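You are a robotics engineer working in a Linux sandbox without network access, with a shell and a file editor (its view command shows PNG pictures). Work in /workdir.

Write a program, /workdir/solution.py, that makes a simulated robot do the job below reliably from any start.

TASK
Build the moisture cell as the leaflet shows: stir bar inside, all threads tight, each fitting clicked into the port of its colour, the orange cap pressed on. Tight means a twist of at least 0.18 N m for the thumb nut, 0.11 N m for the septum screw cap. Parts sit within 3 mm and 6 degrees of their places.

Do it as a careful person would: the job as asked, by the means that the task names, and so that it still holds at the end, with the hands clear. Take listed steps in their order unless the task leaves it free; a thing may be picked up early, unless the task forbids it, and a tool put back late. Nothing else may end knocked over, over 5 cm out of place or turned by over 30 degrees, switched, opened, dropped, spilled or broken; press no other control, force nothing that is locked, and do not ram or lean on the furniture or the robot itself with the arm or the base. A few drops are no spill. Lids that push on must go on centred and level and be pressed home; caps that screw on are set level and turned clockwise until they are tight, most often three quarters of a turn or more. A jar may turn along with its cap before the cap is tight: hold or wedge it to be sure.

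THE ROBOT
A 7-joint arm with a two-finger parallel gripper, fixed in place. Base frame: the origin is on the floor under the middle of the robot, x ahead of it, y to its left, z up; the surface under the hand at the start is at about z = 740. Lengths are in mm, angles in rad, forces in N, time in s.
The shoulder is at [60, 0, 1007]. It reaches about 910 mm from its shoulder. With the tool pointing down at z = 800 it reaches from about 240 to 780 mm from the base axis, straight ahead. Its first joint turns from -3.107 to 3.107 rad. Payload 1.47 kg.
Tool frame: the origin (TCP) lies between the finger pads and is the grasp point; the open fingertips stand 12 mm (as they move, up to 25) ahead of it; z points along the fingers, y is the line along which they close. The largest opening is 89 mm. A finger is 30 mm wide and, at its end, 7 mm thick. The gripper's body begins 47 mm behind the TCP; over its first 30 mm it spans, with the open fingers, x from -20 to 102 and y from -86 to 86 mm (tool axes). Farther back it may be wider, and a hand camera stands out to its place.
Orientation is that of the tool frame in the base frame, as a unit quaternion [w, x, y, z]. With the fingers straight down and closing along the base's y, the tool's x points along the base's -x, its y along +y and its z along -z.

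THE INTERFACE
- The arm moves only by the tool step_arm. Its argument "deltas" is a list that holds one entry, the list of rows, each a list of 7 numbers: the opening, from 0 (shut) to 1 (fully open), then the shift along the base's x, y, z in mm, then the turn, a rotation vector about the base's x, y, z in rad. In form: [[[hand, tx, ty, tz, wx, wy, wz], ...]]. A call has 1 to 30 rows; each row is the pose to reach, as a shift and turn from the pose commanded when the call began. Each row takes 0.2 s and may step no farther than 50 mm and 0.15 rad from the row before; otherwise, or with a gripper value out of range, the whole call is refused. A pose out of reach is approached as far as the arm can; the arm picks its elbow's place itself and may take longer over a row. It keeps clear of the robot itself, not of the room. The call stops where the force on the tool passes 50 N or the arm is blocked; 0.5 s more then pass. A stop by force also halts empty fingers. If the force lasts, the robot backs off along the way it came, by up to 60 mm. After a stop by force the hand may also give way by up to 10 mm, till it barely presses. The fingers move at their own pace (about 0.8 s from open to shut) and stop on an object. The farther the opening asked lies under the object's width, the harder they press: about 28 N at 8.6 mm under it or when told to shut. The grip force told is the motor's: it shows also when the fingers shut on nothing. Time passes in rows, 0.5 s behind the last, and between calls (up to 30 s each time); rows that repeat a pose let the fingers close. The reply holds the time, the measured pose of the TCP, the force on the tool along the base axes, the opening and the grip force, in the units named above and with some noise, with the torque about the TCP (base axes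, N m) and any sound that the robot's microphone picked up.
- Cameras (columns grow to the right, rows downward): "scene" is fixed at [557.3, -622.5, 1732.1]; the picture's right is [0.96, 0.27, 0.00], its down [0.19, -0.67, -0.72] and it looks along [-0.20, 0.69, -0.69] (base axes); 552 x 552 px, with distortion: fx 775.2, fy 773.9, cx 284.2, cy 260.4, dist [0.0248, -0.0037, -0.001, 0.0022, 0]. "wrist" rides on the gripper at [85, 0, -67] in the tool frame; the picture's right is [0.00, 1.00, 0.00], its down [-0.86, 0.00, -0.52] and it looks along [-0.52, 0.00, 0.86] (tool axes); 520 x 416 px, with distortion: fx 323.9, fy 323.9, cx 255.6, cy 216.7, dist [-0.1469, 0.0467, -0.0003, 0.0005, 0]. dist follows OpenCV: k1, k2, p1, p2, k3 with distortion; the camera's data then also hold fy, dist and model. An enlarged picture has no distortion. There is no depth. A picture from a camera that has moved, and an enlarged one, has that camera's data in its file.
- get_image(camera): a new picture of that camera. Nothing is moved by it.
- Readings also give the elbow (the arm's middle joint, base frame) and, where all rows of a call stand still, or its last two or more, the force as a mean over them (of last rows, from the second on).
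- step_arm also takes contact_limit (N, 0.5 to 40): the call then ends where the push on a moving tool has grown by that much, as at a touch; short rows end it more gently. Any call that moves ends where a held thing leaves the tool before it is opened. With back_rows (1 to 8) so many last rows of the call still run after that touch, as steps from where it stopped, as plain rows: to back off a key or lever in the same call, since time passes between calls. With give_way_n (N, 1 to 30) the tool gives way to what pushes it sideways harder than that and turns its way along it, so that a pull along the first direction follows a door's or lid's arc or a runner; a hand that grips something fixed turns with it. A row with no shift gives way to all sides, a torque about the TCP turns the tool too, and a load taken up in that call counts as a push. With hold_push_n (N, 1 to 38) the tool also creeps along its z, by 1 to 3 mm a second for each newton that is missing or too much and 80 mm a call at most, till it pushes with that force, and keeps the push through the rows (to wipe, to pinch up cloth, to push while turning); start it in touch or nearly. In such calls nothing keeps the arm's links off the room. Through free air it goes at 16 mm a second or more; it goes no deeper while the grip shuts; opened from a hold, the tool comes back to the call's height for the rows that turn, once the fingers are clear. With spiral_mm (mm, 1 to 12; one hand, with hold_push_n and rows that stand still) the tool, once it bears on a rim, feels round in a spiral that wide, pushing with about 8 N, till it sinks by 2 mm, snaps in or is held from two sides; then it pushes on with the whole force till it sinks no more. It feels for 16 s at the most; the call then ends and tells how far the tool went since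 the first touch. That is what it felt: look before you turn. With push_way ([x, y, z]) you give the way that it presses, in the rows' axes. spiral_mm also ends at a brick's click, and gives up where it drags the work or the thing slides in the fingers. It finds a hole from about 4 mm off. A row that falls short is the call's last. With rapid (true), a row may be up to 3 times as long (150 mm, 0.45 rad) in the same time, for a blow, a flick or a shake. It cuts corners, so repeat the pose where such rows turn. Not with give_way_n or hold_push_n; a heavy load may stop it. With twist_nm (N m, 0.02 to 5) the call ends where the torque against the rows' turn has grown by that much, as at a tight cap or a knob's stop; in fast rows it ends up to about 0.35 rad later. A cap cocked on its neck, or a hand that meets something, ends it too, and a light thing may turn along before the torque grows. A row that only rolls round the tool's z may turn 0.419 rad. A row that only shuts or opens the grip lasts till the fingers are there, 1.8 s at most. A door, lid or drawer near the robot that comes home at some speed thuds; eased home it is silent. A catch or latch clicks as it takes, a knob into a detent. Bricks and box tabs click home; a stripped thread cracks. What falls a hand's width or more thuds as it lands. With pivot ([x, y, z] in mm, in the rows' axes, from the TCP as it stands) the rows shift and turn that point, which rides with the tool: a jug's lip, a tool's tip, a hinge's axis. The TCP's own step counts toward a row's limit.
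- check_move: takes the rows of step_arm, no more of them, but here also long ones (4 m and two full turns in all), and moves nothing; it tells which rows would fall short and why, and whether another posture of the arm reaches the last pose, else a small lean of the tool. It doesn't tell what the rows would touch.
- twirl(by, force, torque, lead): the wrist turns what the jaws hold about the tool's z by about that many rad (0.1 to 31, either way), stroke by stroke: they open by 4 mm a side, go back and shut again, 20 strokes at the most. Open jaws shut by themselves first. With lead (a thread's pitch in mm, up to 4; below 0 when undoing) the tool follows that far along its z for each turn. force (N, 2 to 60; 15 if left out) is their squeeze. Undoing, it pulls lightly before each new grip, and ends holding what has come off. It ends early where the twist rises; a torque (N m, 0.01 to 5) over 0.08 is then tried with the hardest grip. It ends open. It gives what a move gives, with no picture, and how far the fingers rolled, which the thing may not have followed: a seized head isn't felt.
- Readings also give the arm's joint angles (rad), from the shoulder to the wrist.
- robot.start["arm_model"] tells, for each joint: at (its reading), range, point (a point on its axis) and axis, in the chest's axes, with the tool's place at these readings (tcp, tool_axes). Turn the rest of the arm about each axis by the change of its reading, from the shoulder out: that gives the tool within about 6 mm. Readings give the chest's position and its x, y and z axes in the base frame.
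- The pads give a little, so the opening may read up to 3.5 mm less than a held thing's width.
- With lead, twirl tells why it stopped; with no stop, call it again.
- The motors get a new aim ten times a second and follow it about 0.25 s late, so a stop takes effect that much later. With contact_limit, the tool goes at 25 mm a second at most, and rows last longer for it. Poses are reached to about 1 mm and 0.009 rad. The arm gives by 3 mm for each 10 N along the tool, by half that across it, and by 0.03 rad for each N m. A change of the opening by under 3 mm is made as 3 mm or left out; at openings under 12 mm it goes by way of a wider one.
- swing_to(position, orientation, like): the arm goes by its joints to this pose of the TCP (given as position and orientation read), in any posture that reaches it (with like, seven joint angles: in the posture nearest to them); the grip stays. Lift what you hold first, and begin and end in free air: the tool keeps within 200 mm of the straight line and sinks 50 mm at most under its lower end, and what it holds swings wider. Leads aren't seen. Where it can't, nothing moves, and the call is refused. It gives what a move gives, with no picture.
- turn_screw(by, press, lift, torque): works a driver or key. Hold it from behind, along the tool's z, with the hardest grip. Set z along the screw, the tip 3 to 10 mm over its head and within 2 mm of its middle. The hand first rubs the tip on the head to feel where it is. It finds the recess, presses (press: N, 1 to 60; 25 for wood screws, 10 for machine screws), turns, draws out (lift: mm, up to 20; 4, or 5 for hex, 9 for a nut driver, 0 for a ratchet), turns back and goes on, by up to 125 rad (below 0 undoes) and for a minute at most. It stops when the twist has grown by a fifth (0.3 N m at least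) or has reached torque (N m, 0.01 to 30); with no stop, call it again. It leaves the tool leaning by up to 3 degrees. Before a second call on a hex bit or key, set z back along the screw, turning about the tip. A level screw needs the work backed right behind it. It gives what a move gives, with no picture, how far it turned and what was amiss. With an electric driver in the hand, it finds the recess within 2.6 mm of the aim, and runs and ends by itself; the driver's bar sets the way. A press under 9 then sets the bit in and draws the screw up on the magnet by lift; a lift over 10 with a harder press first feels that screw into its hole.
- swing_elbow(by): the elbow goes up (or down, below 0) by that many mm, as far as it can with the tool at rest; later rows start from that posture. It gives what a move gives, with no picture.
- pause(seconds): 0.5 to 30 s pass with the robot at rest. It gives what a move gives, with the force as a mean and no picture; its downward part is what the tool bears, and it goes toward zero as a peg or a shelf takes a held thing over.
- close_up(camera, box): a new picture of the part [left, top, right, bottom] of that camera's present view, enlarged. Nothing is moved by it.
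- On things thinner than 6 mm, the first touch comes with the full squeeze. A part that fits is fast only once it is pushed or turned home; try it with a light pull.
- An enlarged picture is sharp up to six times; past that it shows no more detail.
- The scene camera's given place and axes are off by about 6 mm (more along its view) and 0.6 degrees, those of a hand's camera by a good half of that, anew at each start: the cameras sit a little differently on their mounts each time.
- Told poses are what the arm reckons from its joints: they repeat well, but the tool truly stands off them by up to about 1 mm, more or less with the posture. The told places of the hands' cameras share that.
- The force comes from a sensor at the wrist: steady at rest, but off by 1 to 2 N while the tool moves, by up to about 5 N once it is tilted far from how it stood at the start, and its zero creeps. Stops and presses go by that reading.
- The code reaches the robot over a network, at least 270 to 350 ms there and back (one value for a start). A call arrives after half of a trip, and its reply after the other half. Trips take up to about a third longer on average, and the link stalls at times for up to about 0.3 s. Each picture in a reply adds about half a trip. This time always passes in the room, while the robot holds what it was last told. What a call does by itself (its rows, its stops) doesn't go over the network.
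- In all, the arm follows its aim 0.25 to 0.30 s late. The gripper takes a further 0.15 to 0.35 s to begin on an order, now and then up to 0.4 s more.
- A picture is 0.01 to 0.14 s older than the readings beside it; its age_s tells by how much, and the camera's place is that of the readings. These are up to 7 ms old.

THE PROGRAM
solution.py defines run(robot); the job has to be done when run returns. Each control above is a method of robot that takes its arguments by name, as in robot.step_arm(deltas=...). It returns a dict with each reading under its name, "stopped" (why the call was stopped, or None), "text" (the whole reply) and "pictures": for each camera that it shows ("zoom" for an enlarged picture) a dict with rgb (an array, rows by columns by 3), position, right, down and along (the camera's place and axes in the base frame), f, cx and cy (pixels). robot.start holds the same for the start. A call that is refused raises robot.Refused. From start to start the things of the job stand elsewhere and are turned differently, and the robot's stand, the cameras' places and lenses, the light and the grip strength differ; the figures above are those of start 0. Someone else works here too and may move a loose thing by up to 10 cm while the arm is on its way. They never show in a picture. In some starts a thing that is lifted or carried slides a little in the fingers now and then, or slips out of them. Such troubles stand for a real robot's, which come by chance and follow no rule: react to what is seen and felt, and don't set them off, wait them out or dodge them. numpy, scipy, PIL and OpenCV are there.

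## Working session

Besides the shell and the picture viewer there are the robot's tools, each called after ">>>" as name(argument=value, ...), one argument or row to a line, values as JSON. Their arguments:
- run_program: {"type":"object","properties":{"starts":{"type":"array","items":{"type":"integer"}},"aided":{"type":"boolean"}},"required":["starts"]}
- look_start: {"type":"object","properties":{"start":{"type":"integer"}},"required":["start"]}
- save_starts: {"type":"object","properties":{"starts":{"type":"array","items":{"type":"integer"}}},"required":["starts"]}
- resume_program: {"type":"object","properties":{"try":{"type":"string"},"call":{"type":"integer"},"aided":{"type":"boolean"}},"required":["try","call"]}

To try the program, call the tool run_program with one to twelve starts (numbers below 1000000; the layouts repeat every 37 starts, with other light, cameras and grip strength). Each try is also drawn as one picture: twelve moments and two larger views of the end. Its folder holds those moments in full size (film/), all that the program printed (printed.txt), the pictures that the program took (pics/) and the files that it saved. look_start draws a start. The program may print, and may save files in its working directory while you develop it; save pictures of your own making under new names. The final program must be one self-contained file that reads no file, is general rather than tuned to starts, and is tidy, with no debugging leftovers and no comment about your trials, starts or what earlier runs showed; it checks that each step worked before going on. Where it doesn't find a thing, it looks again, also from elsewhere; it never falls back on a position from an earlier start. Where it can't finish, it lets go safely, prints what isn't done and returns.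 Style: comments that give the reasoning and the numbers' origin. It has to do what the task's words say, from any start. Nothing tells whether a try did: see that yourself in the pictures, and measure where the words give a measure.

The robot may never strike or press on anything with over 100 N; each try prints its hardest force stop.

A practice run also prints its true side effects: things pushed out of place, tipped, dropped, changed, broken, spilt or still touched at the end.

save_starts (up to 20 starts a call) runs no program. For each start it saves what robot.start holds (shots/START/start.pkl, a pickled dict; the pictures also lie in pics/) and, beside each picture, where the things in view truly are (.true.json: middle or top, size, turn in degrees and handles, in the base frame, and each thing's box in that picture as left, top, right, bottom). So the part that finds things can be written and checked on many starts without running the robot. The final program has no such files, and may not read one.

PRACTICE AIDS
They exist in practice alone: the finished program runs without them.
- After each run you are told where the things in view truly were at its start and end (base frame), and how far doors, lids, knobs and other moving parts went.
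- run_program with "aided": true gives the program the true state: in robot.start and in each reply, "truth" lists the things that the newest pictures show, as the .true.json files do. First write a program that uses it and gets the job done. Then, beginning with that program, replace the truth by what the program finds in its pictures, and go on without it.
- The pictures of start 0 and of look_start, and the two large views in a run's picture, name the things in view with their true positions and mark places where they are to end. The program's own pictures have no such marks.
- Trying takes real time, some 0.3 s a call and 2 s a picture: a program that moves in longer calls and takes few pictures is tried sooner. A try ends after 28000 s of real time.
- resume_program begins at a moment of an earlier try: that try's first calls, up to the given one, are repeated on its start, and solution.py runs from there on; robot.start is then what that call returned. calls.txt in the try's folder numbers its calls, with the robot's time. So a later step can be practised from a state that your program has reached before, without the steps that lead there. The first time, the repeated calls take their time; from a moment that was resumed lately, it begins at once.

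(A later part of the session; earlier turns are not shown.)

```bash
cd /workdir; cat src/80_eyes* src/85_hands*
```

```text
# ---------------------------------------------------------------- looking

SHIFTS = freedoms(np.eye(3))
LEVEL_SHIFTS = freedoms([EX, EY])


class Eyes:
    """Takes the hand camera round, and keeps the bench's record true."""

    def __init__(self, pilot):
        self.pilot, self.arm, self.bench = pilot, pilot.arm, pilot.bench
        self.finder = Finder(self.bench)
        self.bench_colour = None
        self.lost = {}  # for each part whose place is unknown, the point where it was last

    def wide_view(self, point, yaws, distance=450):
        """The bench round a point, with wide open fingers; None if no such view is in reach."""
        self.arm.grip(FULL_OPEN)
        # With a pitch of 0.54 the camera looks straight down.
        poses = [self.arm.viewpoint(point, distance, yaw, pitch) for yaw in yaws for pitch in (0.54, 0.35, 0.7, 0.15)]
        return self.arm.look() if self.pilot.go_to_any(poses) else None

    def wide_views(self, stations, aside=0.0):
        """Views of places given in the base's frame, taken from the nearer end of the row on."""
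        base = self.bench.base.pose
        points = [base([x, y, 0]) for x, y in stations]
        if norm(points[-1] - self.arm.pose.p) < norm(points[0] - self.arm.pose.p):
            points.reverse()
        views = [self.wide_view(point, [base.yaw + math.pi / 2 + aside]) for point in points]
        return [view for view in views if view]

    def first_glances(self):
        yield View(self.arm.robot.start['pictures']['scene'])
        shoulder = self.arm.linkage.shoulder * [1, 1, 0] + UP * self.bench.level
        for way in bearing(self.arm.pose.p - shoulder) + np.array([0, 0.7, -0.7, -1.4, -2.1]):
            if view := self.wide_view(shoulder + heading(way) * 480, [way], 480):
                yield view
                yield View(self.arm.call('get_image', camera='scene')['pictures']['scene'])

    def get_bearings(self):
        """Finds the base and the leaflet, calibrates the hand camera on the base, and finds all else."""
        arm, bench = self.arm, self.bench
        bench.base.pose = next(filter(None, map(self.finder.find_base, self.first_glances())), None)
        if bench.base.pose is None:
            raise Trouble('the base was not found')
        # The fingers hide all but the middle 240 mm of the near side, so the stations are 220 apart.
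        views = self.wide_views([(x, -35) for x in (-330, -110, 110, 330)])
        if len(views) < 2:
            raise Trouble('the bench could not be surveyed')
        base = bench.base.pose
        nearest = min(views, key=lambda view: norm(view.eye - base.p))
        guesses = [base.turned(turn(UP * yaw), base.p) for yaw in (-0.04, 0, 0.04)]
        base = fit([nearest], BASE.solids, search(nearest, BASE.solids, None, guesses, 35)[0], LEVEL_MOVES, (4, 2))[0]
        bench.base.pose = base
        self.finder.find_leaflet(views)
        arm.mount, bench.base.pose, agreement = calibrate(views + self.views_round_base(), base)
        if agreement < 0.5:
            raise Trouble('the hand camera could not be calibrated')
        bench.level = bench.base.pose.p[2] - BASE_SINK
        self.finder.find_leaflet(views)
        for view in views:
            view.balance(bench.shapes())
        self.bench_colour = np.median([np.median(view.bench_colour.reshape(-1, 3), axis=0) for view in views], axis=0)
        self.finder.find_area(views)
        things = bench.parts[:10] + bench.stands + bench.parts[10:]
        self.identify(things, views, 1)
        self.search_bench(things, views)

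    def views_round_base(self):
        """Close views of the base's ring and studs from all sides, upright and leaning."""
        arm, base = self.arm, self.bench.base.pose
        marks = base(np.vstack([solid.corners() for solid in BASE_MARKS]))
        outward = bearing(base.p - arm.linkage.shoulder)
        return [arm.look(marks, 15) for aside, pitch in ((-2.4, 0.1), (-1.4, 0.8), (0, 0.1), (1.4, 0.8), (2.4, 0.1))
                if self.pilot.go_to_any([arm.viewpoint(base([0, 10, 75]), distance, outward + aside, pitch)
                                         for distance in (215, 250, 290)])]

    def identify(self, things, views, ways=3):
        """Looks in some views for those of the things that are missing, resting in up to so many ways."""
        for thing in things:
            if thing.pose is None:
                self.finder.find(thing, views, thing.kind.rests[:max(ways, 2 * (thing.kind is SIEVE))])

    def search_bench(self, things, views=()):
        """Goes over the bench from other sides till none of the things is missing."""
        views = list(views)
        for stations, aside in (([(x, -110) for x in (-400, -200, 0, 200, 400)], 0.0),
                                ([(x, 110) for x in (-330, -110, 110, 330)], 0.5),
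                                ([(x, 0) for x in (-420, -210, 0, 210, 420)], -0.7)):
            if all(thing.pose for thing in things):
                return
            fresh = self.wide_views(stations, aside)
            for view in fresh:
                view.balance(self.bench.shapes())
            views = views[-4:] + fresh
            self.identify(things, views)

    def find_again(self, thing):
        """Looks for a thing that isn't where it was: first round that place, then all over the bench."""
        point, thing.pose = thing.middle if thing.pose else self.lost.pop(thing, None), None
        if point is not None:
            point = point * [1, 1, 0] + UP * self.bench.level
            outward = bearing(point - self.arm.linkage.shoulder)
            if view := self.wide_view(point, outward + np.array([0, 0.8, -0.8]), 380):
                view.balance(self.bench.shapes())
                self.identify([thing], [view])
        self.search_bench([thing])
        if thing.pose is None:
            raise Trouble(f'the {thing.kind.name} was not found')

    def close_up(self, points, border, skip):
        """An enlarged picture of some points, with all things but those to skip as screens."""
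        view = self.arm.look(points, border)
        view.bench_colour = self.bench_colour
        middle = np.mean(points, axis=0)
        view.screens = self.bench.screens(view.eye, middle, np.linalg.norm(points - middle, axis=1).max(), skip)
        return view

    def inspect(self, thing):
        """Measures a loose part from close by; gives its pose, or None if it isn't within 12 mm."""
        kind, pose = thing.kind, thing.pose
        view = self.close_up(pose(husk(kind)), 18, (thing,))
        view.balance(self.bench.shapes())
        turns = lies(pose) or kind.period
        guesses = [pose.turned(turn(UP * yaw), thing.middle) for yaw in (np.linspace(-0.24, 0.24, 9) if turns else [0])]
        pose, _ = search(view, kind.solids, kind.skin, guesses, 12, 0.35)
        pose, share = fit([view], kind.solids, pose, LEVEL_MOVES if turns else LEVEL_SHIFTS)
        score = evidence([view], kind.solids, kind.skin, pose, 0.8)
        note('inspect', kind.name, pose.p - thing.pose.p, share, score, show=(view, kind.solids, pose))
        return pose if score > 0.2 else None

    def sight(self, host, view):
        """How far from its recorded place a fixed thing appears: the arm's own error differs from posture
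        to posture, by about 0.5 mm. Nought if the picture doesn't tell."""
        solids = BASE_MARKS if host.kind is BASE else host.kind.solids
        found, _ = search(view, solids, None, [host.pose], 2.0, 0.3)
        found, share = fit([view], solids, found, SHIFTS, (1.0, 0.6, 0.4, 0.3), (1, 1, 10))
        drift = (found.p - host.pose.p) * [1, 1, 0]
        note('sight', host.kind.name, found.p - host.pose.p, share, show=(view, solids, found))
        return drift if share > 0.45 and norm(drift) < 2.5 else np.zeros(3)

    def in_hand(self, view):
        """The carried part's pose in tool axes as a picture shows it, and how well its edges fit.

        The pads keep it in their middle plane, so it can slide and swing in that but hardly otherwise."""
        kind, tool = self.pilot.carried.kind, view.tool
        x, y, z = tool.R.T
        pose, moves = tool * self.pilot.seat, freedoms([x, y, z], [x, y, z])
        firm = 0.3 if kind in (LID, RING) else 20
        fits = []
        for slide, swing in itertools.product((0, 3, 7), (0, 0.1, -0.1)):
            guess = pose.turned(turn(y * swing), tool(UP * 15)).shifted(-UP * slide)
            found, share = fit([view], kind.solids, guess, moves, (2, 1.2, 0.7, 0.4, 0.3), (0.3, 1, 0.3, firm, 0.3, firm))
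            fits.append((share - 0.008 * slide - 0.2 * abs(swing), found))
        share, pose = max(fits, key=lambda pair: pair[0])
        note('in hand', (tool.inverse() * pose).p - self.pilot.seat.p,
             rotvec_of((tool.inverse() * pose).R @ self.pilot.seat.R.T), share, show=(view, kind.solids, pose))
        return tool.inverse() * pose, share

    def stations_round(self, thing, pose):
        """Goes to look at a part on the cell from three sides, beginning where it is if the view is good."""
        arm, middle, points = self.arm, pose(thing.kind.middle), pose(husk(thing.kind))
        camera, used = arm.camera_at(arm.pose), []
        if arm.pose.axis[2] < -0.85 and norm(camera.p - middle) < 260 and angle_between(camera.axis, middle - camera.p) < 0.5:
            used.append(bearing(camera.p - middle))
            yield

        def covered(tool):
            eye = arm.camera_at(tool).p
            return np.mean(np.any([hidden(place.local(points), place.local(eye), solids)
                                   for solids, place in self.bench.shapes((thing,))], axis=0))

        for _ in range(3 - len(used)):
            yaws = [yaw for yaw in SPINS[::2] if all(abs(wrap(yaw - other)) > 0.7 for other in used)]
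            if self.pilot.go_to_any(sorted((arm.viewpoint(middle, 215, yaw, -0.15) for yaw in yaws), key=covered)):
                used.append(arm.pose.yaw)
                yield

    def on_cell(self, thing, goal, host):
        """The pose in which a part stands at or over its place, from where the hand is; None if it isn't seen."""
        kind = thing.kind
        view = self.close_up(goal(husk(kind)), 20, (thing, host))
        view.screens.append((kind.solids, goal))
        goal = goal.shifted(self.sight(host, view))
        view.screens = self.bench.screens(view.eye, goal(kind.middle), norm(kind.hull.half) + 15, (thing,))
        # One picture hardly tells height from distance, but the small parts have next to no sideways play.
        sideways = 1 if kind in (GLASS, RING, LID) else 30
        poses = [fit([view], kind.solids, goal.shifted(UP * height), SHIFTS, (1.5, 0.8, 0.4, 0.3),
                     (sideways, sideways, 0.01))[0] for height in (0, 3, 6, 9, 13)]
        # Through the screw cap's hole the septum shows.
        skin = [np.char.replace(kind.skin[0], 'black', 'red'), kind.skin[1]] if kind is SCREW_CAP else kind.skin
        # Much of a part is hidden once it is built in, so what is in sight has to do.
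        scores = [score * min(1, share / 0.2)
                  for _, score, share in (sweep(view, kind.solids, skin, pose, 0.4, 0.2) for pose in poses)]
        pose = poses[int(np.argmax(scores))]
        note('on cell', kind.name, pose.p - goal.p, np.array(scores), show=(view, kind.solids, pose))
        return pose if max(scores) > 0.2 else None

    def bar_in_glass(self, glass):
        """Looks straight down into the glass; gives the pose of the stir bar on its floor, or None."""
        arm, floor = self.arm, glass.pose(UP * (GLASS_FLOOR + BAR.radius))
        for yaw in arm.pose.yaw + np.array([0, 1.6, -1.6]):
            if self.pilot.go_to_any([arm.viewpoint(floor, 250, yaw + aside, 0.54) for aside in (0, 0.5, -0.5, 1, -1)]):
                view = self.close_up(floor[None], 32, (glass,))
                view.screens = []
                poses = [upright(floor, spin) * Pose(-EX * BAR.middle[2], turn(EY * math.pi / 2)) for spin in SPINS[:12]]
                pose, _ = search(view, BAR.solids, None, poses, 18)
                pose, share = fit([view], BAR.solids, pose, LEVEL_MOVES)
                note('bar', pose(BAR.middle) - floor, share, evidence([view], BAR.solids, None, pose, 0.4),
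                     show=(view, BAR.solids, pose))
                if share > 0.5:
                    return pose
        return None


# ---------------------------------------------------------------- handling

class Hands:
    """Takes parts up, brings them to their places, and presses and screws them home."""

    def __init__(self, eyes):
        self.eyes, self.pilot, self.arm, self.bench = eyes, eyes.pilot, eyes.arm, eyes.bench
        self.hold, self.origin = None, None  # how the carried part is held, and the approach that took it
        self.doubted = set()  # the parts that were once let go again because they looked wrong in the fingers

    @property
    def load(self):
        """The pose of the carried part."""
        return self.arm.pose * self.pilot.seat

    @property
    def holding(self):
        """The pads give by up to 3.5 mm; empty fingers go on to the opening asked, 8 mm or more under the width."""
        return self.arm.width > self.hold.width - 4.5

    def check_hold(self):
        if not self.holding:
            raise Trouble(f'the {self.pilot.carried.kind.name} slipped out of the fingers')

    def feel_down(self, distance, limit=4.0, stride=5.0):
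        """Sinks till it has gone so far or the push has grown by the limit; gives how much was left to go."""
        end = self.arm.pose.p[2] - distance
        self.arm.shift(-UP * distance, stride=stride, contact_limit=limit)
        return self.arm.pose.p[2] - end

    def push(self, force, point, home):
        """Pushes down through a point, harder and harder, till it clicks, the tool has sunk to the height
        `home` or the force is reached; then takes the load off. Side forces would jam a plug, so each step
        also undoes those that it feels."""
        arm = self.arm
        for _ in range(16):
            if arm.clicked or arm.pose.p[2] < home or arm.wrench[2] > force - 1.5:
                break
            arm.bear(min(max(arm.wrench[2], 0) + 6, force), point)
        note('pushed', arm.pose.p[2] - home, arm.wrench, arm.clicked)
        arm.bear(0, point)

    def feel_round(self):
        """Finds an opening on whose rim the carried part has caught."""
        self.arm.rows(np.zeros((2, 6)), hold_push_n=8, spiral_mm=3, push_way=[0, 0, -1])
        self.arm.bear(0, self.load.p)

    def take(self, thing, hold, taking):
        """Grasps a part after a close look at it. If it has moved, records that and tells so with False."""
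        arm, pilot = self.arm, self.pilot
        thing.pose = taking.pose
        arm.grip(taking.opening)
        tool = thing.pose * hold.tool
        above = tool.shifted(UP * pilot.headroom(tool, 10))
        lookouts = [above.shifted(-tool.axis * back) for back in (30, 15, 0)]
        postures, awkward = arm.linkage.inverse(lookouts, taking.posture)
        k = next((k for k in (0, 1) if awkward[k] < np.inf and pilot.gap(lookouts[k], postures[k]) > 8), 2)
        pilot.travel(lookouts[k], postures[k])
        pose = self.eyes.inspect(thing)
        if pose is None:
            self.eyes.find_again(thing)
            return False
        moved = np.linalg.norm(pose(husk(thing.kind)) - thing.pose(husk(thing.kind)), axis=1).max()
        thing.pose, tool = pose, pose * hold.tool
        if moved > 4 or (moved > 1.2 and np.isinf(source(pilot, thing).tightness([tool], taking.opening)[0])):
            return False
        self.origin = Approach(pose, taking.posture, taking.opening)
        self.close_on(thing, hold, tool, above.p[2] - tool.p[2])
        # The part can have been moved since the close look, and yet have come between the fingers.
        _, share = self.eyes.in_hand(self.eyes.close_up(self.load(husk(thing.kind)), 12, ()))
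        if share < 0.35 and thing not in self.doubted:
            self.doubted.add(thing)
            self.let_go(taking.opening, pose)
            return False
        return True

    def close_on(self, thing, hold, tool, height):
        """Comes down from a height to a tool pose, and shuts the fingers on the part there."""
        arm, tip = self.arm, UP * tips_ahead(hold.width)
        arm.move(tool.shifted(UP * height))
        arm.settle(tool.shifted(UP * height), tip, 0.7)
        left = self.feel_down(arm.pose.p[2] - tool.p[2])
        if left > 2.5:
            raise Trouble(f'the fingers met something on their way to the {thing.kind.name}')
        arm.settle(tool.shifted(UP * max(left, 0)), tip, 0.7)
        arm.grip(max(hold.width - 10, 0) if hold.width > 22 else 0)
        if not -4.5 < arm.width - hold.width < 2:
            arm.grip(self.origin.opening)
            raise Trouble(f'the fingers did not close on the {thing.kind.name}')
        # Shutting has drawn the part into the middle between the pads.
        seat = arm.pose.inverse() * thing.pose
        anchor = hold.tool(tip)
        self.pilot.carried, self.pilot.seat, self.hold = thing, seat.shifted(-EY * seat(anchor)[1]), hold
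        thing.pose = None

    def carry(self, placing, height, host=None):
        """Carries the part to a height over the pose that an approach gives, and looks how it sits in the
        fingers. Gives that pose as the same picture has it, so that the camera's errors cancel."""
        pilot, kind = self.pilot, self.pilot.carried.kind
        tool = (placing.pose * pilot.seat.inverse()).shifted(UP * height)
        (posture,), _ = self.arm.linkage.inverse([tool], placing.posture)
        pilot.travel(tool, posture)
        self.check_hold()
        view = self.eyes.close_up(np.vstack([self.load(husk(kind)), placing.pose(husk(kind))]), 15, (host,))
        seat, share = self.eyes.in_hand(view)
        if share > 0.45:
            # A swing of under 0.025 rad is within the fit's scatter.
            swung = norm(rotvec_of(seat.R @ pilot.seat.R.T)) > 0.025 or kind is LID
            pilot.seat = seat if swung else pilot.seat.shifted(seat(kind.middle) - pilot.seat(kind.middle))
        if host is None or kind is LID:  # the lid hides the studs
            return placing.pose
        view.screens.append((kind.solids, self.load))
        return placing.pose.shifted(self.eyes.sight(host, view))

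    def aim(self, goal, height, point=(0, 0, 0)):
        """Brings a point of the carried part exactly over its goal."""
        tool = goal.shifted(UP * height) * self.pilot.seat.inverse()
        if self.arm.move(tool, 15):
            raise Trouble(f'the hand was stopped with the {self.pilot.carried.kind.name} in it')
        self.arm.settle(tool, self.pilot.seat(point), 0.3)
        self.arm.tare()

    def left(self, goal):
        """How far the carried part still stands over its goal."""
        self.check_hold()
        return self.load.p[2] - goal.p[2]

    def let_go(self, opening, pose):
        """Opens the fingers on a part that then rests in a pose, and rises clear of it."""
        thing, self.pilot.carried = self.pilot.carried, None
        thing.pose = pose
        self.arm.grip(opening)
        self.rise()

    def rise(self):
        if self.arm.shift(UP * max(40, self.pilot.headroom(self.arm.pose, 24))):
            raise Trouble('the hand met something on its way up')

    def set_down(self, placing):
        """Sets the carried part on the bench, or back into the stand that it came from."""
        points = placing.pose(husk(self.pilot.carried.kind))
        entry = next((lift for lift in range(0, 80, 4) if self.bench.room(points + UP * lift, 0) > 0), 0)
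        self.carry(placing, entry + 25)
        self.aim(placing.pose, entry + 6)
        self.feel_down(entry + 9, stride=2.5)
        self.let_go(placing.opening, placing.pose)

    def shove(self, thing, tool, posture, shift):
        """Slides a part over the bench with the shut fingers, which come down behind it at a tool pose."""
        arm = self.arm
        arm.grip(0)
        above = tool.shifted(UP * self.pilot.headroom(tool, 10))
        self.pilot.travel(above, arm.linkage.inverse([above], posture)[0][0])
        arm.settle(above, UP * tips_ahead(0), 0.7)
        if self.feel_down(arm.pose.p[2] - tool.p[2]) < 2.5:
            arm.shift(shift, stride=5, contact_limit=6)
            arm.shift(-unit(shift) * 3)
        self.rise()
        self.eyes.find_again(thing)

    def press(self, thing, pose):
        """Presses a part home from above with the shut fingertips: harder than the pads' friction would allow."""
        arm, kind = self.arm, thing.kind
        site = Site(self.pilot, kind, pose, (thing,), (0,))
        tips = UP * (kind.height + tips_ahead(0))
        holds = [Hold(tool_down(tips + EX * aside, 0), 0, 0) for aside in (0, 4, -4, 7, -7)]
        hold, coming = next(((hold, coming) for hold in holds if (coming := site.approach(hold)).pose), (None, None))
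        if hold is None:
            raise Trouble(f'there is no room to press on the {kind.name}')
        arm.grip(0)
        above = (coming.pose * hold.tool).shifted(UP * 16)
        self.pilot.travel(above, arm.linkage.inverse([above], coming.posture)[0][0])
        arm.settle(above, UP * tips_ahead(0), 0.7)
        arm.tare()
        self.feel_down(19, stride=2.5)
        # The stiffest push fits take 45 N, and the robot stops itself at 50.
        self.push(45, pose(UP * kind.height), above.p[2] - 19)
        self.rise()

    def twirl(self, angle, lead, torque):
        """Turns a threaded part clockwise; gives how far, and whether the twist rose to the torque."""
        reply = self.arm.call('twirl', by=angle, force=15, torque=torque, lead=lead)
        self.arm.opening = self.arm.width + 0.3
        return abs(reply['fingers rolled']), 'torque asked' in (reply['stopped'] or '')
```

```bash
cd /workdir; cat src/90_build*; cat dev/build.py dev/hook.py dev/y1.py dev/y3.py dev/ed.py dev/tools.py
```

```text
# ---------------------------------------------------------------- the leaflet's steps

class Step:
    """A part, its seat in the frame of the thing that takes it, and how far it travels inside that thing.

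    rim: the height over its seat at which the close fit begins, if that is less than the entry.
    thread: pitch in mm and the twist to ask for in N m. snaps: it clicks home under a push."""

    def __init__(self, thing, host, seat, entry, rim=None, thread=None, snaps=False):
        self.thing, self.host, self.seat, self.entry, self.rim = thing, host, seat, entry, rim or entry
        self.thread, self.snaps = thread, snaps
        self.inserted = False  # the part stands at or over its seat, with the hand off it
        self.fast = False  # it has been heard to click, or felt to be tight
        self.pressed_again = False

    @property
    def goal(self):
        return self.host.pose * self.seat


def leaflet_steps(bench):
    base, part = bench.base, bench.part
    glass, lid, tube = part(GLASS), part(LID), part(TUBE)
    nuts = [thing for thing in bench.parts if thing.kind is NUT]

    def plug(kind, colour):
        length = kind.grip[1]
        return Step(part(kind), lid, Pose(PORTS[colour] + UP * (PORT_TOP - length)), length, PLUG_LENGTH, snaps=True)

    # The twists are 1.4 times those that count as tight, to allow for the sensor and the pads' give.
    return [Step(glass, base, Pose(UP * (BASE_TOP - BASE_SINK)), 10.5),
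            # The fingers reach no deeper into the glass than to 26 mm over its foot.
            Step(part(BAR), glass, Pose([-BAR.middle[2], 0, 26], turn(EY * math.pi / 2)), 50),
            Step(part(RING), glass, Pose(UP * (GLASS.height - 9)), 9),
            Step(lid, base, Pose(UP * (STUD_SHOULDER - BASE_SINK)), 19.5),
            *(Step(nut, base, Pose(stud + UP * (STUD_SHOULDER + LID_TOP - BASE_SINK)), 9.5, thread=(1.0, 0.25))
              for nut, stud in zip(nuts, STUDS)),
            Step(part(SEPTUM), lid, Pose(UP * (NECK_TOP - 8)), 8),
            Step(part(SCREW_CAP), lid, Pose(UP * (NECK_TOP - 9)), 18, 9.5, (2.0, 0.16)),
            plug(TUBE, 'orange'),
            Step(part(SIEVE), tube, Pose(UP * 20), 45.5),
            Step(part(CAP), tube, Pose(UP * 57), 20, 9, snaps=True),
            plug(DOSER, 'blue'), plug(ELECTRODE, 'black'), plug(STOPPER, 'yellow'), plug(DRAIN, 'green')]


class Build:
    """Goes through the steps, checks each, and mends what goes wrong."""

    def __init__(self, robot):
        self.arm = Arm(robot)
        self.bench = Bench(self.arm.linkage.shoulder)
        self.pilot = Pilot(self.arm, self.bench)
        self.eyes = Eyes(self.pilot)
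        self.hands = Hands(self.eyes)
        self.to_do = leaflet_steps(self.bench)

    def build(self):
        self.persist(self.eyes.get_bearings, 3)
        while self.to_do:
            step = self.to_do[0]
            if step.thing.kind in (GLASS, LID):
                self.clear_site()
            self.persist(lambda: self.carry_out(step), 7)
            self.to_do.pop(0)
            note('DONE', step.thing.kind.name)

    def persist(self, action, attempts):
        """Tries an action till it goes through, each time with an empty hand."""
        for left in reversed(range(attempts)):
            try:
                self.empty_hand()
                return action()
            except Trouble as trouble:
                if not left:
                    raise
                print(f'Trying again: {trouble}.')
                note('TROUBLE', trouble)

    def empty_hand(self):
        """Puts a part that is still held back where it came from, or notes where it was lost."""
        hands, thing = self.hands, self.pilot.carried
        if thing:
            self.arm.grip(self.arm.opening)
            if hands.holding:
                hands.set_down(hands.origin)
            else:
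                pose, self.pilot.carried = hands.load, None
                self.eyes.lost[thing] = pose(thing.kind.middle)

    def clear_site(self):
        """Moves away the parts that the hand could no longer get at when their turn comes."""
        bench, poses, hemmed_in = self.bench, {step.thing: step.thing.pose for step in self.to_do}, []
        for step in self.to_do:
            thing = step.thing
            if (thing.pose and step is not self.to_do[0] and BASE.hull.distance(bench.base.pose.local(thing.middle)) < 110
                    and thing.kind.rests[0] != 'racked' and thing.kind.radius < 20
                    and not any(ways_out(self.pilot, thing, rest, 1.0) for rest in parking_rests(thing))):
                hemmed_in.append(thing)
            thing.pose = step.goal
        for thing, pose in poses.items():
            thing.pose = pose
        for thing in hemmed_in:
            # What can't be moved now is tried again in its turn.
            with contextlib.suppress(Trouble):
                self.persist(lambda: self.park(thing), 2)

    def park(self, thing):
        """Moves a part to the open bench."""
        note('park', thing.kind.name)
        for _ in range(4):
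            if thing.pose is None:
                self.eyes.find_again(thing)
            if plan := parking(self.pilot, self.eyes.finder, thing):
                if self.hands.take(thing, *plan[1:]):
                    return self.hands.set_down(plan[0])
            elif plan := shoving(self.pilot, self.eyes.finder, thing):
                note('drag', plan[0].p, plan[0].axis, plan[2])
                self.hands.shove(thing, *plan)
            else:
                break
        raise Trouble(f'the fingers can not get at the {thing.kind.name}')

    def fetch(self, step):
        """Takes a part in a hold with which it can be built in, by way of the open bench if need be."""
        thing, kind = step.thing, step.thing.kind
        # The fingers go inside the glass, with the bar and with the ring.
        end = destination(self.pilot, thing, step.goal, (step.host,) if step.host.kind is GLASS else ())
        for _ in range(5):
            if thing.pose is None:
                self.eyes.find_again(thing)
            plan = best_hold(holds_for(kind, thing.pose, step.goal), source(self.pilot, thing), end)
            note('plan', kind.name, plan and (plan[0].cost, plan[1].cost, plan[0].tool.axis, plan[0].tool(UP * tips_ahead(plan[0].width))))
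            if plan is None:
                self.park(thing)
            elif self.hands.take(thing, *plan):
                return end.approach(plan[0])
        raise Trouble(f'the {kind.name} could not be taken')

    def carry_out(self, step):
        thing = step.thing
        # A part that slipped out over its place may have fallen into it.
        if thing in self.eyes.lost and norm((self.eyes.lost[thing] - step.goal(thing.kind.middle))[:2]) < 30:
            self.look_at(step)
        if not step.inserted:
            self.insert(step)
        if step.thread and not step.fast:
            self.tighten(step)
        if step.snaps and not step.fast:
            self.arm.clicked = False
            self.hands.press(thing, step.goal)
            step.fast = self.arm.clicked
        height = self.look_at(step)
        if height is None:
            raise Trouble(f'the {thing.kind.name} is not at its place')
        if height > 2.5 or (step.snaps and not step.fast):
            # A push fit is pressed once more before it is taken out and put in afresh.
            step.inserted, step.fast = step.snaps and not step.pressed_again, False
            step.pressed_again = step.inserted
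            raise Trouble(f'the {thing.kind.name} is not home and stands {height:.0f} mm over its seat')

    def look_at(self, step):
        """Looks for a part at its place and records what is seen; gives its height over its seat, or None."""
        thing, goal, eyes = step.thing, step.goal, self.eyes
        thing.pose, heights = goal, []
        if thing.kind is BAR:
            thing.pose = eyes.bar_in_glass(step.host)
            heights = [0.0] if thing.pose else []
        else:
            # Bad news is believed only when further looks bear it out.
            for _ in eyes.stations_round(thing, goal):
                if pose := eyes.on_cell(thing, goal, step.host):
                    heights.append(pose.p[2] - goal.p[2])
                    if heights[-1] < 2:
                        break
            if heights and min(heights) > 2.5:
                thing.pose = goal.shifted(UP * min(heights))
        step.inserted = bool(heights)
        if heights:
            eyes.lost.pop(thing, None)
        else:
            thing.pose, step.fast = None, False
            eyes.lost.setdefault(thing, goal(thing.kind.middle))
        return min(heights, default=None)

    def insert(self, step):
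        """Brings a part to its place and takes it as far home as the hold allows."""
        hands, kind = self.hands, step.thing.kind
        placing = self.fetch(step)
        self.arm.clicked = step.fast = False
        for _ in range(3):
            goal = hands.carry(placing, step.entry + 15, step.host)
            if self.lower(step, goal):
                break
        else:
            raise Trouble(f'the {kind.name} does not go in')
        if step.thread:
            self.start_thread(step, goal)
        else:
            step.fast = step.snaps and self.arm.clicked
            step.inserted = True
            hands.let_go(placing.opening, step.goal)

    def lower(self, step, goal):
        """Lowers the carried part into its place; tells whether it went in. If not, it is lifted out again."""
        arm, hands = self.arm, self.hands
        hands.aim(goal, step.entry + 3)
        if step.thing.kind is BAR:
            return hands.feel_down(hands.left(goal)) < 15
        if step.entry > step.rim + 20 and hands.feel_down(step.entry - step.rim) < 3:
            # A thin tail goes in first, with room to spare; it is the plug that needs the aim.
            hands.aim(goal, step.rim + 3, UP * (step.entry - step.rim))
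        # Threads and the ramps of clicks begin well over the seat, but past the rim.
        past_rim = step.rim - 1.3
        enough = past_rim if step.thread else past_rim - 2 if step.snaps else 2.0
        for second_try in (False, True):
            if second_try:
                hands.feel_round()
                note('spiral', hands.left(goal), arm.wrench, arm.clicked)
            hands.feel_down(hands.left(goal) + 2, stride=2.5 if step.rim < 30 else 3.5)
            left = hands.left(goal)
            note('touch', left, arm.wrench)
            if left < past_rim and not step.thread and (step.snaps or left > 1):
                # The pads' friction bears 26 N; if the tool sinks past the seat, the part slides in them.
                hands.push(26 if step.snaps else 8, goal.p, arm.pose.p[2] - left + (-2.5 if step.snaps else 1))
            if hands.left(goal) < enough:
                return True
        # A part that sticks is in after all; pulling harder would lift what it sticks in.
        return bool(arm.shift(UP * (step.entry + 3 - hands.left(goal)), stride=5, contact_limit=6))

    def start_thread(self, step, goal):
        """Gives a nut or cap its first turn with the grip that brought it, so that it can't tip on its thread."""
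        left, (pitch, torque) = self.hands.left(goal), step.thread
        step.thing.pose, self.pilot.carried, step.inserted = goal, None, True
        rolled, _ = self.hands.twirl(2 * math.pi, pitch, torque)
        self.run_down(step, goal, left - rolled * pitch / (2 * math.pi))

    def run_down(self, step, goal, left):
        """Turns a threaded part that stands between the open fingers, `left` mm over its seat, till it is tight."""
        arm, kind, (pitch, torque) = self.arm, step.thing.kind, step.thread
        for _ in range(5):
            # The part may have slid in the fingers on its way, so each round begins with the pads well down on it.
            tips = kind.grip[1] + 1.5 + max(left, 0)
            arm.settle(Pose(goal(UP * (tips + tips_ahead(kind.grip[0]))), arm.pose.R), within=0.6)
            rolled, step.fast = self.hands.twirl(20, pitch, torque)
            left -= rolled * pitch / (2 * math.pi)
            note('twirled', left, step.fast)
            if step.fast:
                break
        self.hands.rise()
        if not step.fast:
            raise Trouble(f'the {kind.name} did not get tight')

    def tighten(self, step):
        """Comes back to a threaded part that stands on its thread."""
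        arm, kind, goal = self.arm, step.thing.kind, step.goal
        left = self.look_at(step)
        if left is None:
            raise Trouble(f'the {kind.name} is not at its place')
        hold = holds_for(kind, goal, goal)[0]
        coming = destination(self.pilot, step.thing, goal).approach(hold)
        if coming.pose is None:
            raise Trouble(f'there is no room to turn the {kind.name}')
        arm.grip(coming.opening)
        above = (coming.pose * hold.tool).shifted(UP * (max(left, 0) + 25))
        self.pilot.travel(above, arm.linkage.inverse([above], coming.posture)[0][0])
        if self.hands.feel_down(25) > 2.5:
            raise Trouble(f'the fingers met something on their way to the {kind.name}')
        self.run_down(step, goal, left)

    def withdraw(self):
        """Leaves the hand empty, open and well above the bench."""
        for _ in range(2):
            with contextlib.suppress(Trouble):
                self.empty_hand()
        with contextlib.suppress(Trouble):
            self.arm.shift(UP * self.pilot.headroom(self.arm.pose, 39))
            if not self.pilot.carried:
                self.arm.grip(FULL_OPEN)


def run(robot):
    build = Build(robot)
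    try:
        build.build()
        print('The moisture cell is built.')
    except Trouble as trouble:
        print(f'Stopped: {trouble}. Not done: ' + ', '.join(step.thing.kind.name for step in build.to_do) + '.')
    build.withdraw()
import sys, glob
out=''.join(open(f).read() for f in sorted(glob.glob('/workdir/src/*.py')))
for f in sys.argv[1:]: out+='\n\n'+open('/workdir/dev/'+f+'.py').read()
open('/workdir/solution.py','w').write(out)
print(len(out.splitlines()),'lines')
# ---- development hooks
import pickle, time, os, traceback
np.set_printoptions(precision=2, suppress=True, linewidth=220)
LOG=open('log.txt','w',buffering=1)
def log(*a): print(*a,file=LOG)
DEV={'n':0,'pics':0,'truth':None,'t0':time.time()}
_call=Arm.call
def _logged(self, control, **k):
    DEV['n']+=1
    t=time.time()
    try: r=_call(self,control,**k)
    except Trouble as e:
        DEV['n']-=1; log(DEV['n'],control,'REFUSED',e); raise
    if r.get('truth'): DEV['truth']=r['truth']
    if control in('get_image','close_up'):
        P=dict(list(r['pictures'].values())[0]); P['width']=self.width; P['truth']=r.get('truth'); P['q']=self.reading['joint angles']; P['tcp']=self.reading['position']
        pickle.dump(P,open('p%03d.pkl'%DEV['n'],'wb'))
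        log(DEV['n'],control,r.get('position'))
    elif 'position' in r:
        a={x:y for x,y in k.items() if x not in('deltas','position','orientation','like')}
        if 'deltas' in k: a=(len(k['deltas'][0]),np.array(k['deltas'][0][-1]),a)
        extra=[l for l in r['text'].splitlines() if l.split(':')[0] not in ('t','position','orientation','wrist_force','mean force','torque','width','grip_force','joint angles','elbow','chest position','chest axes',"joints allow a turn about the tool's z of")]
        log(DEV['n'],control,a,'t',r['t'],'p',r['position'],'F',r.get('mean force',r['wrist_force']),'T',r['torque'],'w',r['width'],r['grip_force'],*(['q',r['joint angles'],'dq %.2f'%np.abs(np.array(k['like'])-r['joint angles']).max()] if 'like' in k else []),*extra,'%.1fs'%(time.time()-t))
    return r
Arm.call=_logged
class Proxy:
    def __init__(s,robot,start): s._r=robot; s.start=start
    def __getattr__(s,k): return getattr(s._r,k)
def resumed_arm(robot,folder):
    arm=Arm(Proxy(robot,pickle.load(open('/workdir/runs/%s/start.pkl'%folder,'rb'))))
    if 'position' in robot.start: arm.reading=robot.start
    else: arm.call('pause',seconds=0.5)
    return arm

def note(*a,show=None):
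    if a[0]=='DONE': done_hook(a[1])
    log('#',*[round(x,2) if isinstance(x,float) else x for x in a])
    if show:
        view,solids,pose=show
        f='o%03d.png'%DEV['n']
        im=cv2.imread(f) if os.path.exists(f) else np.ascontiguousarray(view.rgb[...,::-1].clip(0,255).astype(np.uint8))
        P,T=outline(solids,pose,view.eye,4/view.scale(pose.p)); P=P[view.sees(pose(P))]
        for u in view.project(pose(P)): cv2.circle(im,(int(u[0]*8),int(u[1]*8)),5,(0,255,0),-1,cv2.LINE_AA,3)
        cv2.imwrite(f,im)
NAMES={'cell stir bar':'stir bar','cell lid':'lid','platinum electrode':'electrode','drying tube cap':'orange cap'}
def truth_of(thing,bench):
    T=[t for t in DEV['truth'] or [] if NAMES.get(t['name'],t['name'])==thing.kind.name]
    return [(bench.base.pose.local(t['centre']),t['tilt'],t['yaw']) for t in T]
def save_state(job,tag):
    b=job.bench; every=[b.base,b.leaflet]+b.stands+b.parts
    pickle.dump(dict(poses=[(t.pose and (t.pose.p,t.pose.R),0) for t in every],todo=len(job.to_do),level=b.level,mount=(job.arm.mount.p,job.arm.mount.R),area=job.eyes.finder.area,colour=job.eyes.bench_colour,opening=job.arm.opening,start=DEV['start'],n=DEV['n']),open('state_%s.pkl'%tag,'wb'))
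    log('=== STATE',tag,'call',DEV['n'])
def load_state(job,S):
    b=job.bench; every=[b.base,b.leaflet]+b.stands+b.parts
    for t,(p,f) in zip(every,S['poses']): t.pose=p and Pose(*p)
    b.level=S['level']; job.arm.mount=Pose(*S['mount']); job.eyes.finder.area=S['area']; job.eyes.bench_colour=S['colour']; job.arm.opening=S['opening']; DEV['n']=S['n']
SKIP=(); RESUME=None
def done_hook(name):
    j=DEV['job']
    if DEV['truth']: log('truth',[(t['name'],j.bench.base.pose.local(t['centre']),t['tilt']) for t in DEV['truth'] if NAMES.get(t['name'],t['name'])==name])
    save_state(j,'%02d'%(15-len(j.to_do)))
_gb=Eyes.get_bearings
def _gb2(self):
    if not RESUME: _gb(self); self.arm.shift(UP*1); save_state(DEV['job'],'00')
Eyes.get_bearings=_gb2
_co=Build.carry_out
def _co2(self,step):
    if step.thing.kind not in SKIP: _co(self,step)
Build.carry_out=_co2
_bi=Build.__init__
def _bi2(self,robot):
    S=RESUME and pickle.load(open('/workdir/runs/%s.pkl'%RESUME,'rb'))
    DEV['start']=S['start'] if S else robot.start; DEV['job']=self
    _bi(self,Proxy(robot,DEV['start']))
    if S:
        load_state(self,S); self.to_do=self.to_do[15-S['todo']:]
        if 'position' in robot.start: self.arm.reading=robot.start
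        else: self.arm.call('pause',seconds=0.5); DEV['n']=S['n']+1
Build.__init__=_bi2
_run=run
def run(robot):
    try: _run(robot)
    except Exception:
        log(traceback.format_exc()); raise
    log('END',time.time()-DEV['t0'])
SKIP=(BAR,NUT,SEPTUM,SCREW_CAP)
_pe=Build.persist
def _pe2(self,action,attempts):
    try: return _pe(self,action,min(attempts,2))
    except Trouble as e:
        if attempts!=7: raise
        log('# GAVE UP',e)
Build.persist=_pe2
def sub(f,a,b,n=1):
    p='/workdir/src/'+f; s=open(p).read(); assert s.count(a)>=1,(f,a); assert n!=1 or s.count(a)==1,(f,a,s.count(a)); open(p,'w').write(s.replace(a,b))
def between(f,a,b,new):
    p='/workdir/src/'+f; s=open(p).read(); i=s.index(a); j=s.index(b,i) if b else len(s); open(p,'w').write(s[:i]+new+s[j:])
GEO,VIS,KIT,ARM,BEN,FIN,GRA,EYE,HAN,BUI='10_geometry.py 20_vision.py 30_kit.py 40_arm.py 50_bench.py 60_finding.py 70_grasps.py 80_eyes.py 85_hands.py 90_build.py'.split()
import pickle, sys, glob, json, os, time
def load_src(g, upto='99'):
    g.setdefault('note',lambda *a,**k:None)
    for f in sorted(glob.glob('/workdir/src/*.py')):
        if os.path.basename(f)[:2]<=upto: exec(compile(open(f).read(),f,'exec'),g)
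import numpy as np, cv2
np.set_printoptions(precision=2, suppress=True, linewidth=200)
def pk(f): return pickle.load(open(f,'rb'))
def draw(g, view, things, k=1, spacing=0.8, im=None, col=(0,255,0)):
    if im is None: im=cv2.resize(view.rgb[...,::-1].clip(0,255).astype(np.uint8),None,fx=k,fy=k,interpolation=cv2.INTER_CUBIC)
    for solids,pose in things:
        P,T=g['outline'](solids,pose,view.eye,spacing); P=P[view.sees(pose(P))]
        for u in view.project(pose(P)):
            u=(u+0.5)*k-0.5
            cv2.circle(im,(int(u[0]*8),int(u[1]*8)),6,col,-1,cv2.LINE_AA,3)
    return im
def grid(ims,cols,out):
    H=max(i.shape[0] for i in ims); W=max(i.shape[1] for i in ims)
    ims=[cv2.copyMakeBorder(i,0,H-i.shape[0],0,W-i.shape[1],0) for i in ims]
    while len(ims)%cols: ims.append(np.zeros_like(ims[0]))
    cv2.imwrite(out,np.vstack([np.hstack(ims[i:i+cols]) for i in range(0,len(ims),cols)]))
def folder(i):
    return f'/workdir/runs/006_start{i}' if i in (2,3) else f'/workdir/runs/009_start{i}'
def pics(d):
    fs=sorted(glob.glob(d+'/p[0-9]*.pkl')); return [pk(f) for f in fs]
def truth(i):
    T=json.load(open(f'/workdir/shots/{i}/pics/000_scene.true.json'))['things']
    return T
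NAMES={'glass cell':'GLASS','cell stir bar':'BAR','seal ring':'RING','cell lid':'LID','septum':'SEPTUM','sieve cartridge':'SIEVE','thumb nut':'NUT','septum screw cap':'SCREW_CAP','platinum electrode':'ELECTRODE','dosing tip':'DOSER','drain tube':'DRAIN','port stopper':'STOPPER','drying tube':'TUBE','drying tube cap':'CAP'}

def mkview(g,P,arm):
    v=g['View'](P); v.tool=v.told*arm.camera_in_tool.inverse()
    if 'tcp' in P: v.tool.p=np.array(P['tcp']); v.told=v.tool*arm.camera_in_tool
    v.camera=v.told*arm.mount; v.fingers=[(g['finger_solids'](P['width']),v.tool)]; return v
def mkarm(g,d):
    class R: start=pk(d+'/start.pkl')
    return g['Arm'](R)

def state(g,d,tag):
    S=pk(f'/workdir/runs/{d}/state_{tag}.pkl')
    class R: start=S['start']
    arm=g['Arm'](R); Pose=g['Pose']; arm.mount=Pose(*S['mount']); b=g['Bench'](arm.linkage.shoulder); b.level=S['level']
    for t,(p,f) in zip([b.base,b.leaflet]+b.stands+b.parts,S['poses']): t.pose=p and Pose(*p); t.fitted=f
    return arm,b,S
def getview(g,d,n,arm,S=None):
    P=pk(f'/workdir/runs/{d}/p{n:03d}.pkl'); v=mkview(g,P,arm); v.truth=P.get('truth')
    if S: v.bench_colour=S['colour']
    return v
def calls(d,pat):
    L=open(f'/workdir/runs/{d}/log.txt').read().splitlines(); out=[]; n=0
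    for l in L:
        if l[:1].isdigit(): n=int(l.split()[0])
        if pat in l: out.append(n)
    return out
```

```bash
cd /workdir; grep -n "^#\|STATE\|truth" runs/015_start1/log.txt | tail -42 | cut -c1-220; ls runs/015_start1 | grep state; cat dev/dry.py
```

```text
524:# in hand [-0.41 -0.11  0.3 ] [-0.  0.  0.] 0.76
529:# in hand [ 0.44 -0.04  0.3 ] [-0.    0.01  0.  ] 0.62
530:# sight lid [0.83 0.26 0.12] 0.77
539:# touch 13.29 [-0.4  -0.3   0.2  -0.02 -0.02  0.  ]
548:# pushed 2.69 [-0.2   0.2  25.5   0.23  0.02  0.  ] True
553:# sight lid [ 0.68 -0.71  0.06] 0.82
554:# on cell dosing tip [ 0.08 -0.01  0.35] [0.6  0.59 0.32 0.2  0.12]
555:truth [('dosing tip', array([ 26.36,   9.06, 118.5 ]), 0)]
556:=== STATE 12 call 373
557:# DONE dosing tip
558:# plan electrode (np.float64(1.09), np.float64(1.1816548163543527e-10), array([ 0.,  0., -1.]), array([-8.,  0., 57.]))
562:# inspect electrode [0.16 0.32 0.  ] 0.82 0.56
567:# in hand [ 0.13 -0.22  0.47] [ 0.    0.01 -0.  ] 0.63
573:# in hand [ 0.3  -0.19  0.49] [-0.    0.01  0.  ] 0.55
574:# sight lid [1.09 0.6  0.14] 0.84
582:# touch 12.52 [ 0.2  -0.2   0.    0.05  0.03  0.  ]
590:# pushed 2.62 [ 2.2   0.8  22.1  -0.2  -0.08  0.03] True
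595:# sight lid [0.75 0.26 0.04] 0.87
596:# on cell electrode [-0.    0.    0.15] [0.56 0.56 0.33 0.23 0.1 ]
597:truth [('platinum electrode', array([-26.64,   9.07, 121.5 ]), 0)]
598:=== STATE 13 call 403
599:# DONE electrode
600:# plan port stopper None
601:# park port stopper
602:# TROUBLE the fingers can not get at the port stopper
603:# plan port stopper None
604:# park port stopper
605:# TROUBLE the fingers can not get at the port stopper
606:# plan port stopper None
607:# park port stopper
608:# TROUBLE the fingers can not get at the port stopper
609:# plan port stopper None
610:# park port stopper
611:# TROUBLE the fingers can not get at the port stopper
612:# plan port stopper None
613:# park port stopper
614:# TROUBLE the fingers can not get at the port stopper
615:# plan port stopper None
616:# park port stopper
617:# TROUBLE the fingers can not get at the port stopper
618:# plan port stopper None
619:# park port stopper
state_00.pkl
state_01.pkl
state_02.pkl
state_03.pkl
state_04.pkl
state_05.pkl
state_06.pkl
state_07.pkl
state_08.pkl
state_09.pkl
state_10.pkl
state_11.pkl
state_12.pkl
state_13.pkl
# dry run of the whole build with a kinematic stand-in for the robot
from tools import *
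import copy, traceback
OUT=[]
def note(*a,show=None):
    if a[0] in('TROUBLE','park','drag'): OUT.append(' '.join(map(str,a)))
    if a[0]=='plan' and a[2] and VERB: OUT.append('%s %.1f+%.1f'%(a[1][:3]+a[1][-3:],a[2][0],a[2][1]))
VERB=0
load_src(globals())
cal=pk('cal.pkl')
class Fake:
    class Refused(Exception): pass
    def __init__(s,start):
        s.start=start; s.L=Linkage(start); s.q=np.array(start['joint angles']); s.pose=s.L.pose(s.q); s.w=88.7; s.n=0; s.heard=''
    def reply(s,stopped=None,**k):
        x,y,z,w=Rotation.from_matrix(s.pose.R).as_quat(); s.n+=1; h,s.heard=s.heard,''
        return dict({'position':s.pose.p.tolist(),'orientation':[w,x,y,z],'joint angles':s.q.tolist(),'width':s.w,'wrist_force':[0,0,0],'torque':[0,0,0],'stopped':stopped,'text':h},**k)
    def step_arm(s,deltas,**o):
        rows=np.array(deltas[0]); assert len(rows)<=30
        d=np.diff(np.vstack([np.zeros(6),rows[:,1:]]),axis=0); assert np.linalg.norm(d[:,:3],axis=1).max()<=50 and np.linalg.norm(d[:,3:],axis=1).max()<=.15
        p0=s.pose
        for r in rows[[len(rows)//2,-1]]:
            want=Pose(p0.p+r[1:4],turn(r[4:])@p0.R); (q,),(c,)=s.L.inverse([want],s.q)
            if c==np.inf:
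                e=norm(s.L.pose(q).p-want.p)
                if e>2: OUT.append('SHORT %s by %.0f'%(s.B.to_do[0].thing.kind.name if s.B.to_do else '',e)); want=s.L.pose(q)
            s.q,s.pose=q,want
        w=rows[-1,0]*89
        if s.grasp and w<s.grasp: w=s.grasp
        else: s.grasp=0
        s.w=w
        return s.reply()
    grasp=0
    def swing_to(s,position,orientation,like): s.q=np.array(like); s.pose=s.L.pose(s.q); return s.reply()
    def twirl(s,by,**k): s.w=s.B.hands.hold.width+12; s.grasp=0; return s.reply('torque asked' if by>10 else None,**{'fingers rolled':by})
class V: screens=[]
Eyes.close_up=lambda s,*a:V()
Eyes.inspect=lambda s,t:t.pose
Eyes.in_hand=lambda s,v:(s.pilot.seat,1)
Eyes.sight=lambda s,h,v:np.zeros(3)
Eyes.on_cell=lambda s,t,g,h:g
def _bar(s,g):
    floor=g.pose(UP*8)
    if not s.pilot.go_to_any([s.arm.viewpoint(floor,250,s.arm.pose.yaw+a,.54) for a in (0,.5,-.5,1,-1)]): OUT.append('nobarview')
    return upright(floor)*Pose(-EX*12.5,turn(EY*math.pi/2))
Eyes.bar_in_glass=_bar
def _push(s,f,p,home):
    if f>30 or s.arm.robot.snap: s.arm.clicked=True
Hands.push=_push
_co=Hands.close_on
def _co2(s,thing,hold,tool,h):
    r=s.arm.robot; g=s.arm.grip
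    def grip(o): r.grasp=hold.width; g(o)
    s.arm.grip=grip
    try: _co(s,thing,hold,tool,h)
    finally: s.arm.grip=g
Hands.close_on=_co2
_sh=Hands.shove
def _sh2(s,thing,tool,posture,shift):
    s.eyes.find_again=lambda t:setattr(t,'pose',t.pose.shifted(shift-unit(shift)*4))
    _sh(s,thing,tool,posture,shift)
Hands.shove=_sh2
def world(i):
    f=f'/workdir/dev/worlds/{i}.pkl'
    S=pk(f); return S
def dry(i,seed=None):
    S=world(i); r=Fake(S['start']); B=Build(r); r.B=B; r.snap=0; b=B.bench
    def gb():
        B.arm.mount=Pose(*S['mount']); b.level=S['level']; B.eyes.finder.area=S['area']
        for t,p in zip([b.base,b.leaflet]+b.stands+b.parts,S['poses']): t.pose=p and Pose(*p)
        if seed is not None: shuffle(B,np.random.default_rng(seed))
    B.eyes.get_bearings=gb
    OUT.clear(); t=time.time()
    try: B.build(); B.withdraw(); res='ok'
    except Trouble as e: res='FAIL %s'%e
    except Exception: res=traceback.format_exc()
    print(i,seed,res,r.n,'calls %.0fs'%(time.time()-t),'|','; '.join(OUT),flush=True)
    return B
def shuffle(B,rng):
    b=B.bench; base=b.base.pose; sh=B.arm.linkage.shoulder
    loose=[t for t in b.parts if t.kind.rests[0]!='racked']; old={t:t.pose for t in loose}
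    for t in loose: t.pose=None
    for t in sorted(loose,key=lambda t:-t.kind.radius):
        rest='lying' if t.kind in (BAR,TUBE,STOPPER) else 'upright'
        while True:
            p=base([rng.uniform(-420,420),rng.uniform(-165,130),0]); pose=b.resting(t.kind,rest,p,rng.uniform(0,6.3))
            if 300<norm((p-sh)[:2])<735 and B.eyes.finder.inside(p)>t.kind.radius+10 and b.room(pose(husk(t.kind)),0)>14: break
        t.pose=pose
if __name__=='__main__':
    VERB='-v' in sys.argv
    for a in sys.argv[1:]:
        if a!='-v': i,_,s=a.partition(':'); dry(int(i),int(s) if s else None)
```

```bash
cd /workdir; grep -n "TROUBLE\|left the tool" runs/01[0-5]*/log.txt | cut -c1-260 | head -60; nproc; free -g
```

```text
runs/012_start0/log.txt:161:# TROUBLE the seal ring does not go in
runs/012_start0/log.txt:361:# TROUBLE the drying tube stands 4 mm over its seat
runs/012_start0/log.txt:405:# TROUBLE the drying tube stands 4 mm over its seat
runs/012_start0/log.txt:448:# TROUBLE the drying tube stands 4 mm over its seat
runs/012_start0/log.txt:488:# TROUBLE the drying tube stands 4 mm over its seat
runs/012_start0/log.txt:556:# TROUBLE the drying tube is not at its place
runs/012_start0/log.txt:617:# TROUBLE the drying tube was not found
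runs/012_start10/log.txt:332:# TROUBLE the sieve cartridge does not go in
runs/012_start10/log.txt:420:# TROUBLE the sieve cartridge is not at its place
runs/012_start10/log.txt:483:# TROUBLE the sieve cartridge was not found
runs/012_start10/log.txt:527:# TROUBLE the sieve cartridge was not found
runs/012_start10/log.txt:572:# TROUBLE the sieve cartridge was not found
runs/012_start10/log.txt:616:# TROUBLE the sieve cartridge was not found
runs/012_start3/log.txt:355:# TROUBLE the sieve cartridge does not go in
runs/012_start3/log.txt:420:# TROUBLE the sieve cartridge does not go in
runs/012_start3/log.txt:491:# TROUBLE the sieve cartridge does not go in
runs/012_start3/log.txt:561:# TROUBLE the sieve cartridge does not go in
runs/012_start3/log.txt:636:# TROUBLE the sieve cartridge does not go in
runs/012_start3/log.txt:709:# TROUBLE the sieve cartridge does not go in
runs/012_start4/log.txt:263:# TROUBLE swing_to was refused: it found no way there; nothing moved
runs/012_start4/log.txt:287:# TROUBLE swing_to was refused: it found no way there; nothing moved
runs/012_start4/log.txt:389:# TROUBLE the sieve cartridge does not go in
runs/012_start4/log.txt:439:# TROUBLE the sieve cartridge is not at its place
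runs/012_start4/log.txt:501:# TROUBLE the sieve cartridge was not found
runs/012_start4/log.txt:547:# TROUBLE the sieve cartridge was not found
runs/012_start4/log.txt:594:# TROUBLE the sieve cartridge was not found
runs/012_start4/log.txt:640:# TROUBLE the sieve cartridge was not found
runs/014_start0/log.txt:98:# TROUBLE the fingers did not close on the seal ring
runs/014_start0/log.txt:310:# TROUBLE the sieve cartridge does not go in
runs/014_start0/log.txt:431:# TROUBLE the orange cap stands 4 mm over its seat
runs/014_start10/log.txt:275:# TROUBLE the sieve cartridge is not at its place
runs/014_start10/log.txt:383:# TROUBLE the orange cap stands 4 mm over its seat
runs/014_start2/log.txt:407:# TROUBLE the orange cap stands 4 mm over its seat
runs/014_start3/log.txt:97:# TROUBLE the fingers did not close on the seal ring
runs/014_start3/log.txt:341:# TROUBLE the orange cap stands 4 mm over its seat
runs/014_start4/log.txt:96:59 swing_to {} t 118.7 p [166.3, 671.8, 801.3] F [0.0, -0.3, -0.1] T [0.04, -0.01, 0.0] w 0.0 22.7 q [1.431, 0.916, -0.028, 1.155, 0.023, 1.061, 1.695] dq 0.76 stopped: the held thing left the tool; the commanded pose is now the meas
runs/014_start4/log.txt:97:# TROUBLE the arm was stopped on its way
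runs/014_start4/log.txt:287:# TROUBLE the sieve cartridge is not at its place
runs/014_start4/log.txt:393:# TROUBLE the orange cap stands 4 mm over its seat
runs/014_start7/log.txt:290:# TROUBLE the sieve cartridge stands 3 mm over its seat
runs/014_start7/log.txt:380:# TROUBLE the orange cap stands 4 mm over its seat
runs/015_start1/log.txt:62:# TROUBLE the fingers can not get at the port stopper
runs/015_start1/log.txt:158:# TROUBLE the fingers can not get at the port stopper
runs/015_start1/log.txt:277:182 swing_to {} t 517.1 p [510.3, -188.5, 859.0] F [0.4, 2.9, 2.3] T [-0.28, -0.01, -0.04] w 15.7 0.1 q [-0.422, 0.197, 0.023, 2.129, -0.002, 0.808, -1.066] dq 0.74 stopped: the held thing left the tool; the commanded pose is now th
runs/015_start1/log.txt:278:# TROUBLE the arm was stopped on its way
runs/015_start1/log.txt:602:# TROUBLE the fingers can not get at the port stopper
runs/015_start1/log.txt:605:# TROUBLE the fingers can not get at the port stopper
runs/015_start1/log.txt:608:# TROUBLE the fingers can not get at the port stopper
runs/015_start1/log.txt:611:# TROUBLE the fingers can not get at the port stopper
runs/015_start1/log.txt:614:# TROUBLE the fingers can not get at the port stopper
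runs/015_start1/log.txt:617:# TROUBLE the fingers can not get at the port stopper
runs/015_start12/log.txt:67:# TROUBLE the fingers met something on their way to the septum
runs/015_start12/log.txt:235:# TROUBLE the fingers did not close on the septum
runs/015_start12/log.txt:333:# TROUBLE the lid does not go in
runs/015_start12/log.txt:432:# TROUBLE the lid does not go in
runs/015_start12/log.txt:534:# TROUBLE the lid does not go in
runs/015_start12/log.txt:637:# TROUBLE the lid does not go in
runs/015_start12/log.txt:738:# TROUBLE the lid does not go in
runs/015_start12/log.txt:830:# TROUBLE the lid does not go in
runs/015_start15/log.txt:57:34 step_arm (1, array([ 0.83,  0.  ,  0.  , 30.  ,  0.  ,  0.  ,  0.  ]), {}) t 77.3 p [341.3, 595.5, 830.1] F [-0.1, -0.4, -0.1] T [0.05, -0.01, 0.0] w 74.1 0.0 stopped in row 1: the held thing left the tool; the commanded pose is 
2
               total        used        free      shared  buff/cache   available
Mem:               3           0           3           0           0           3
Swap:              0           0           0
```

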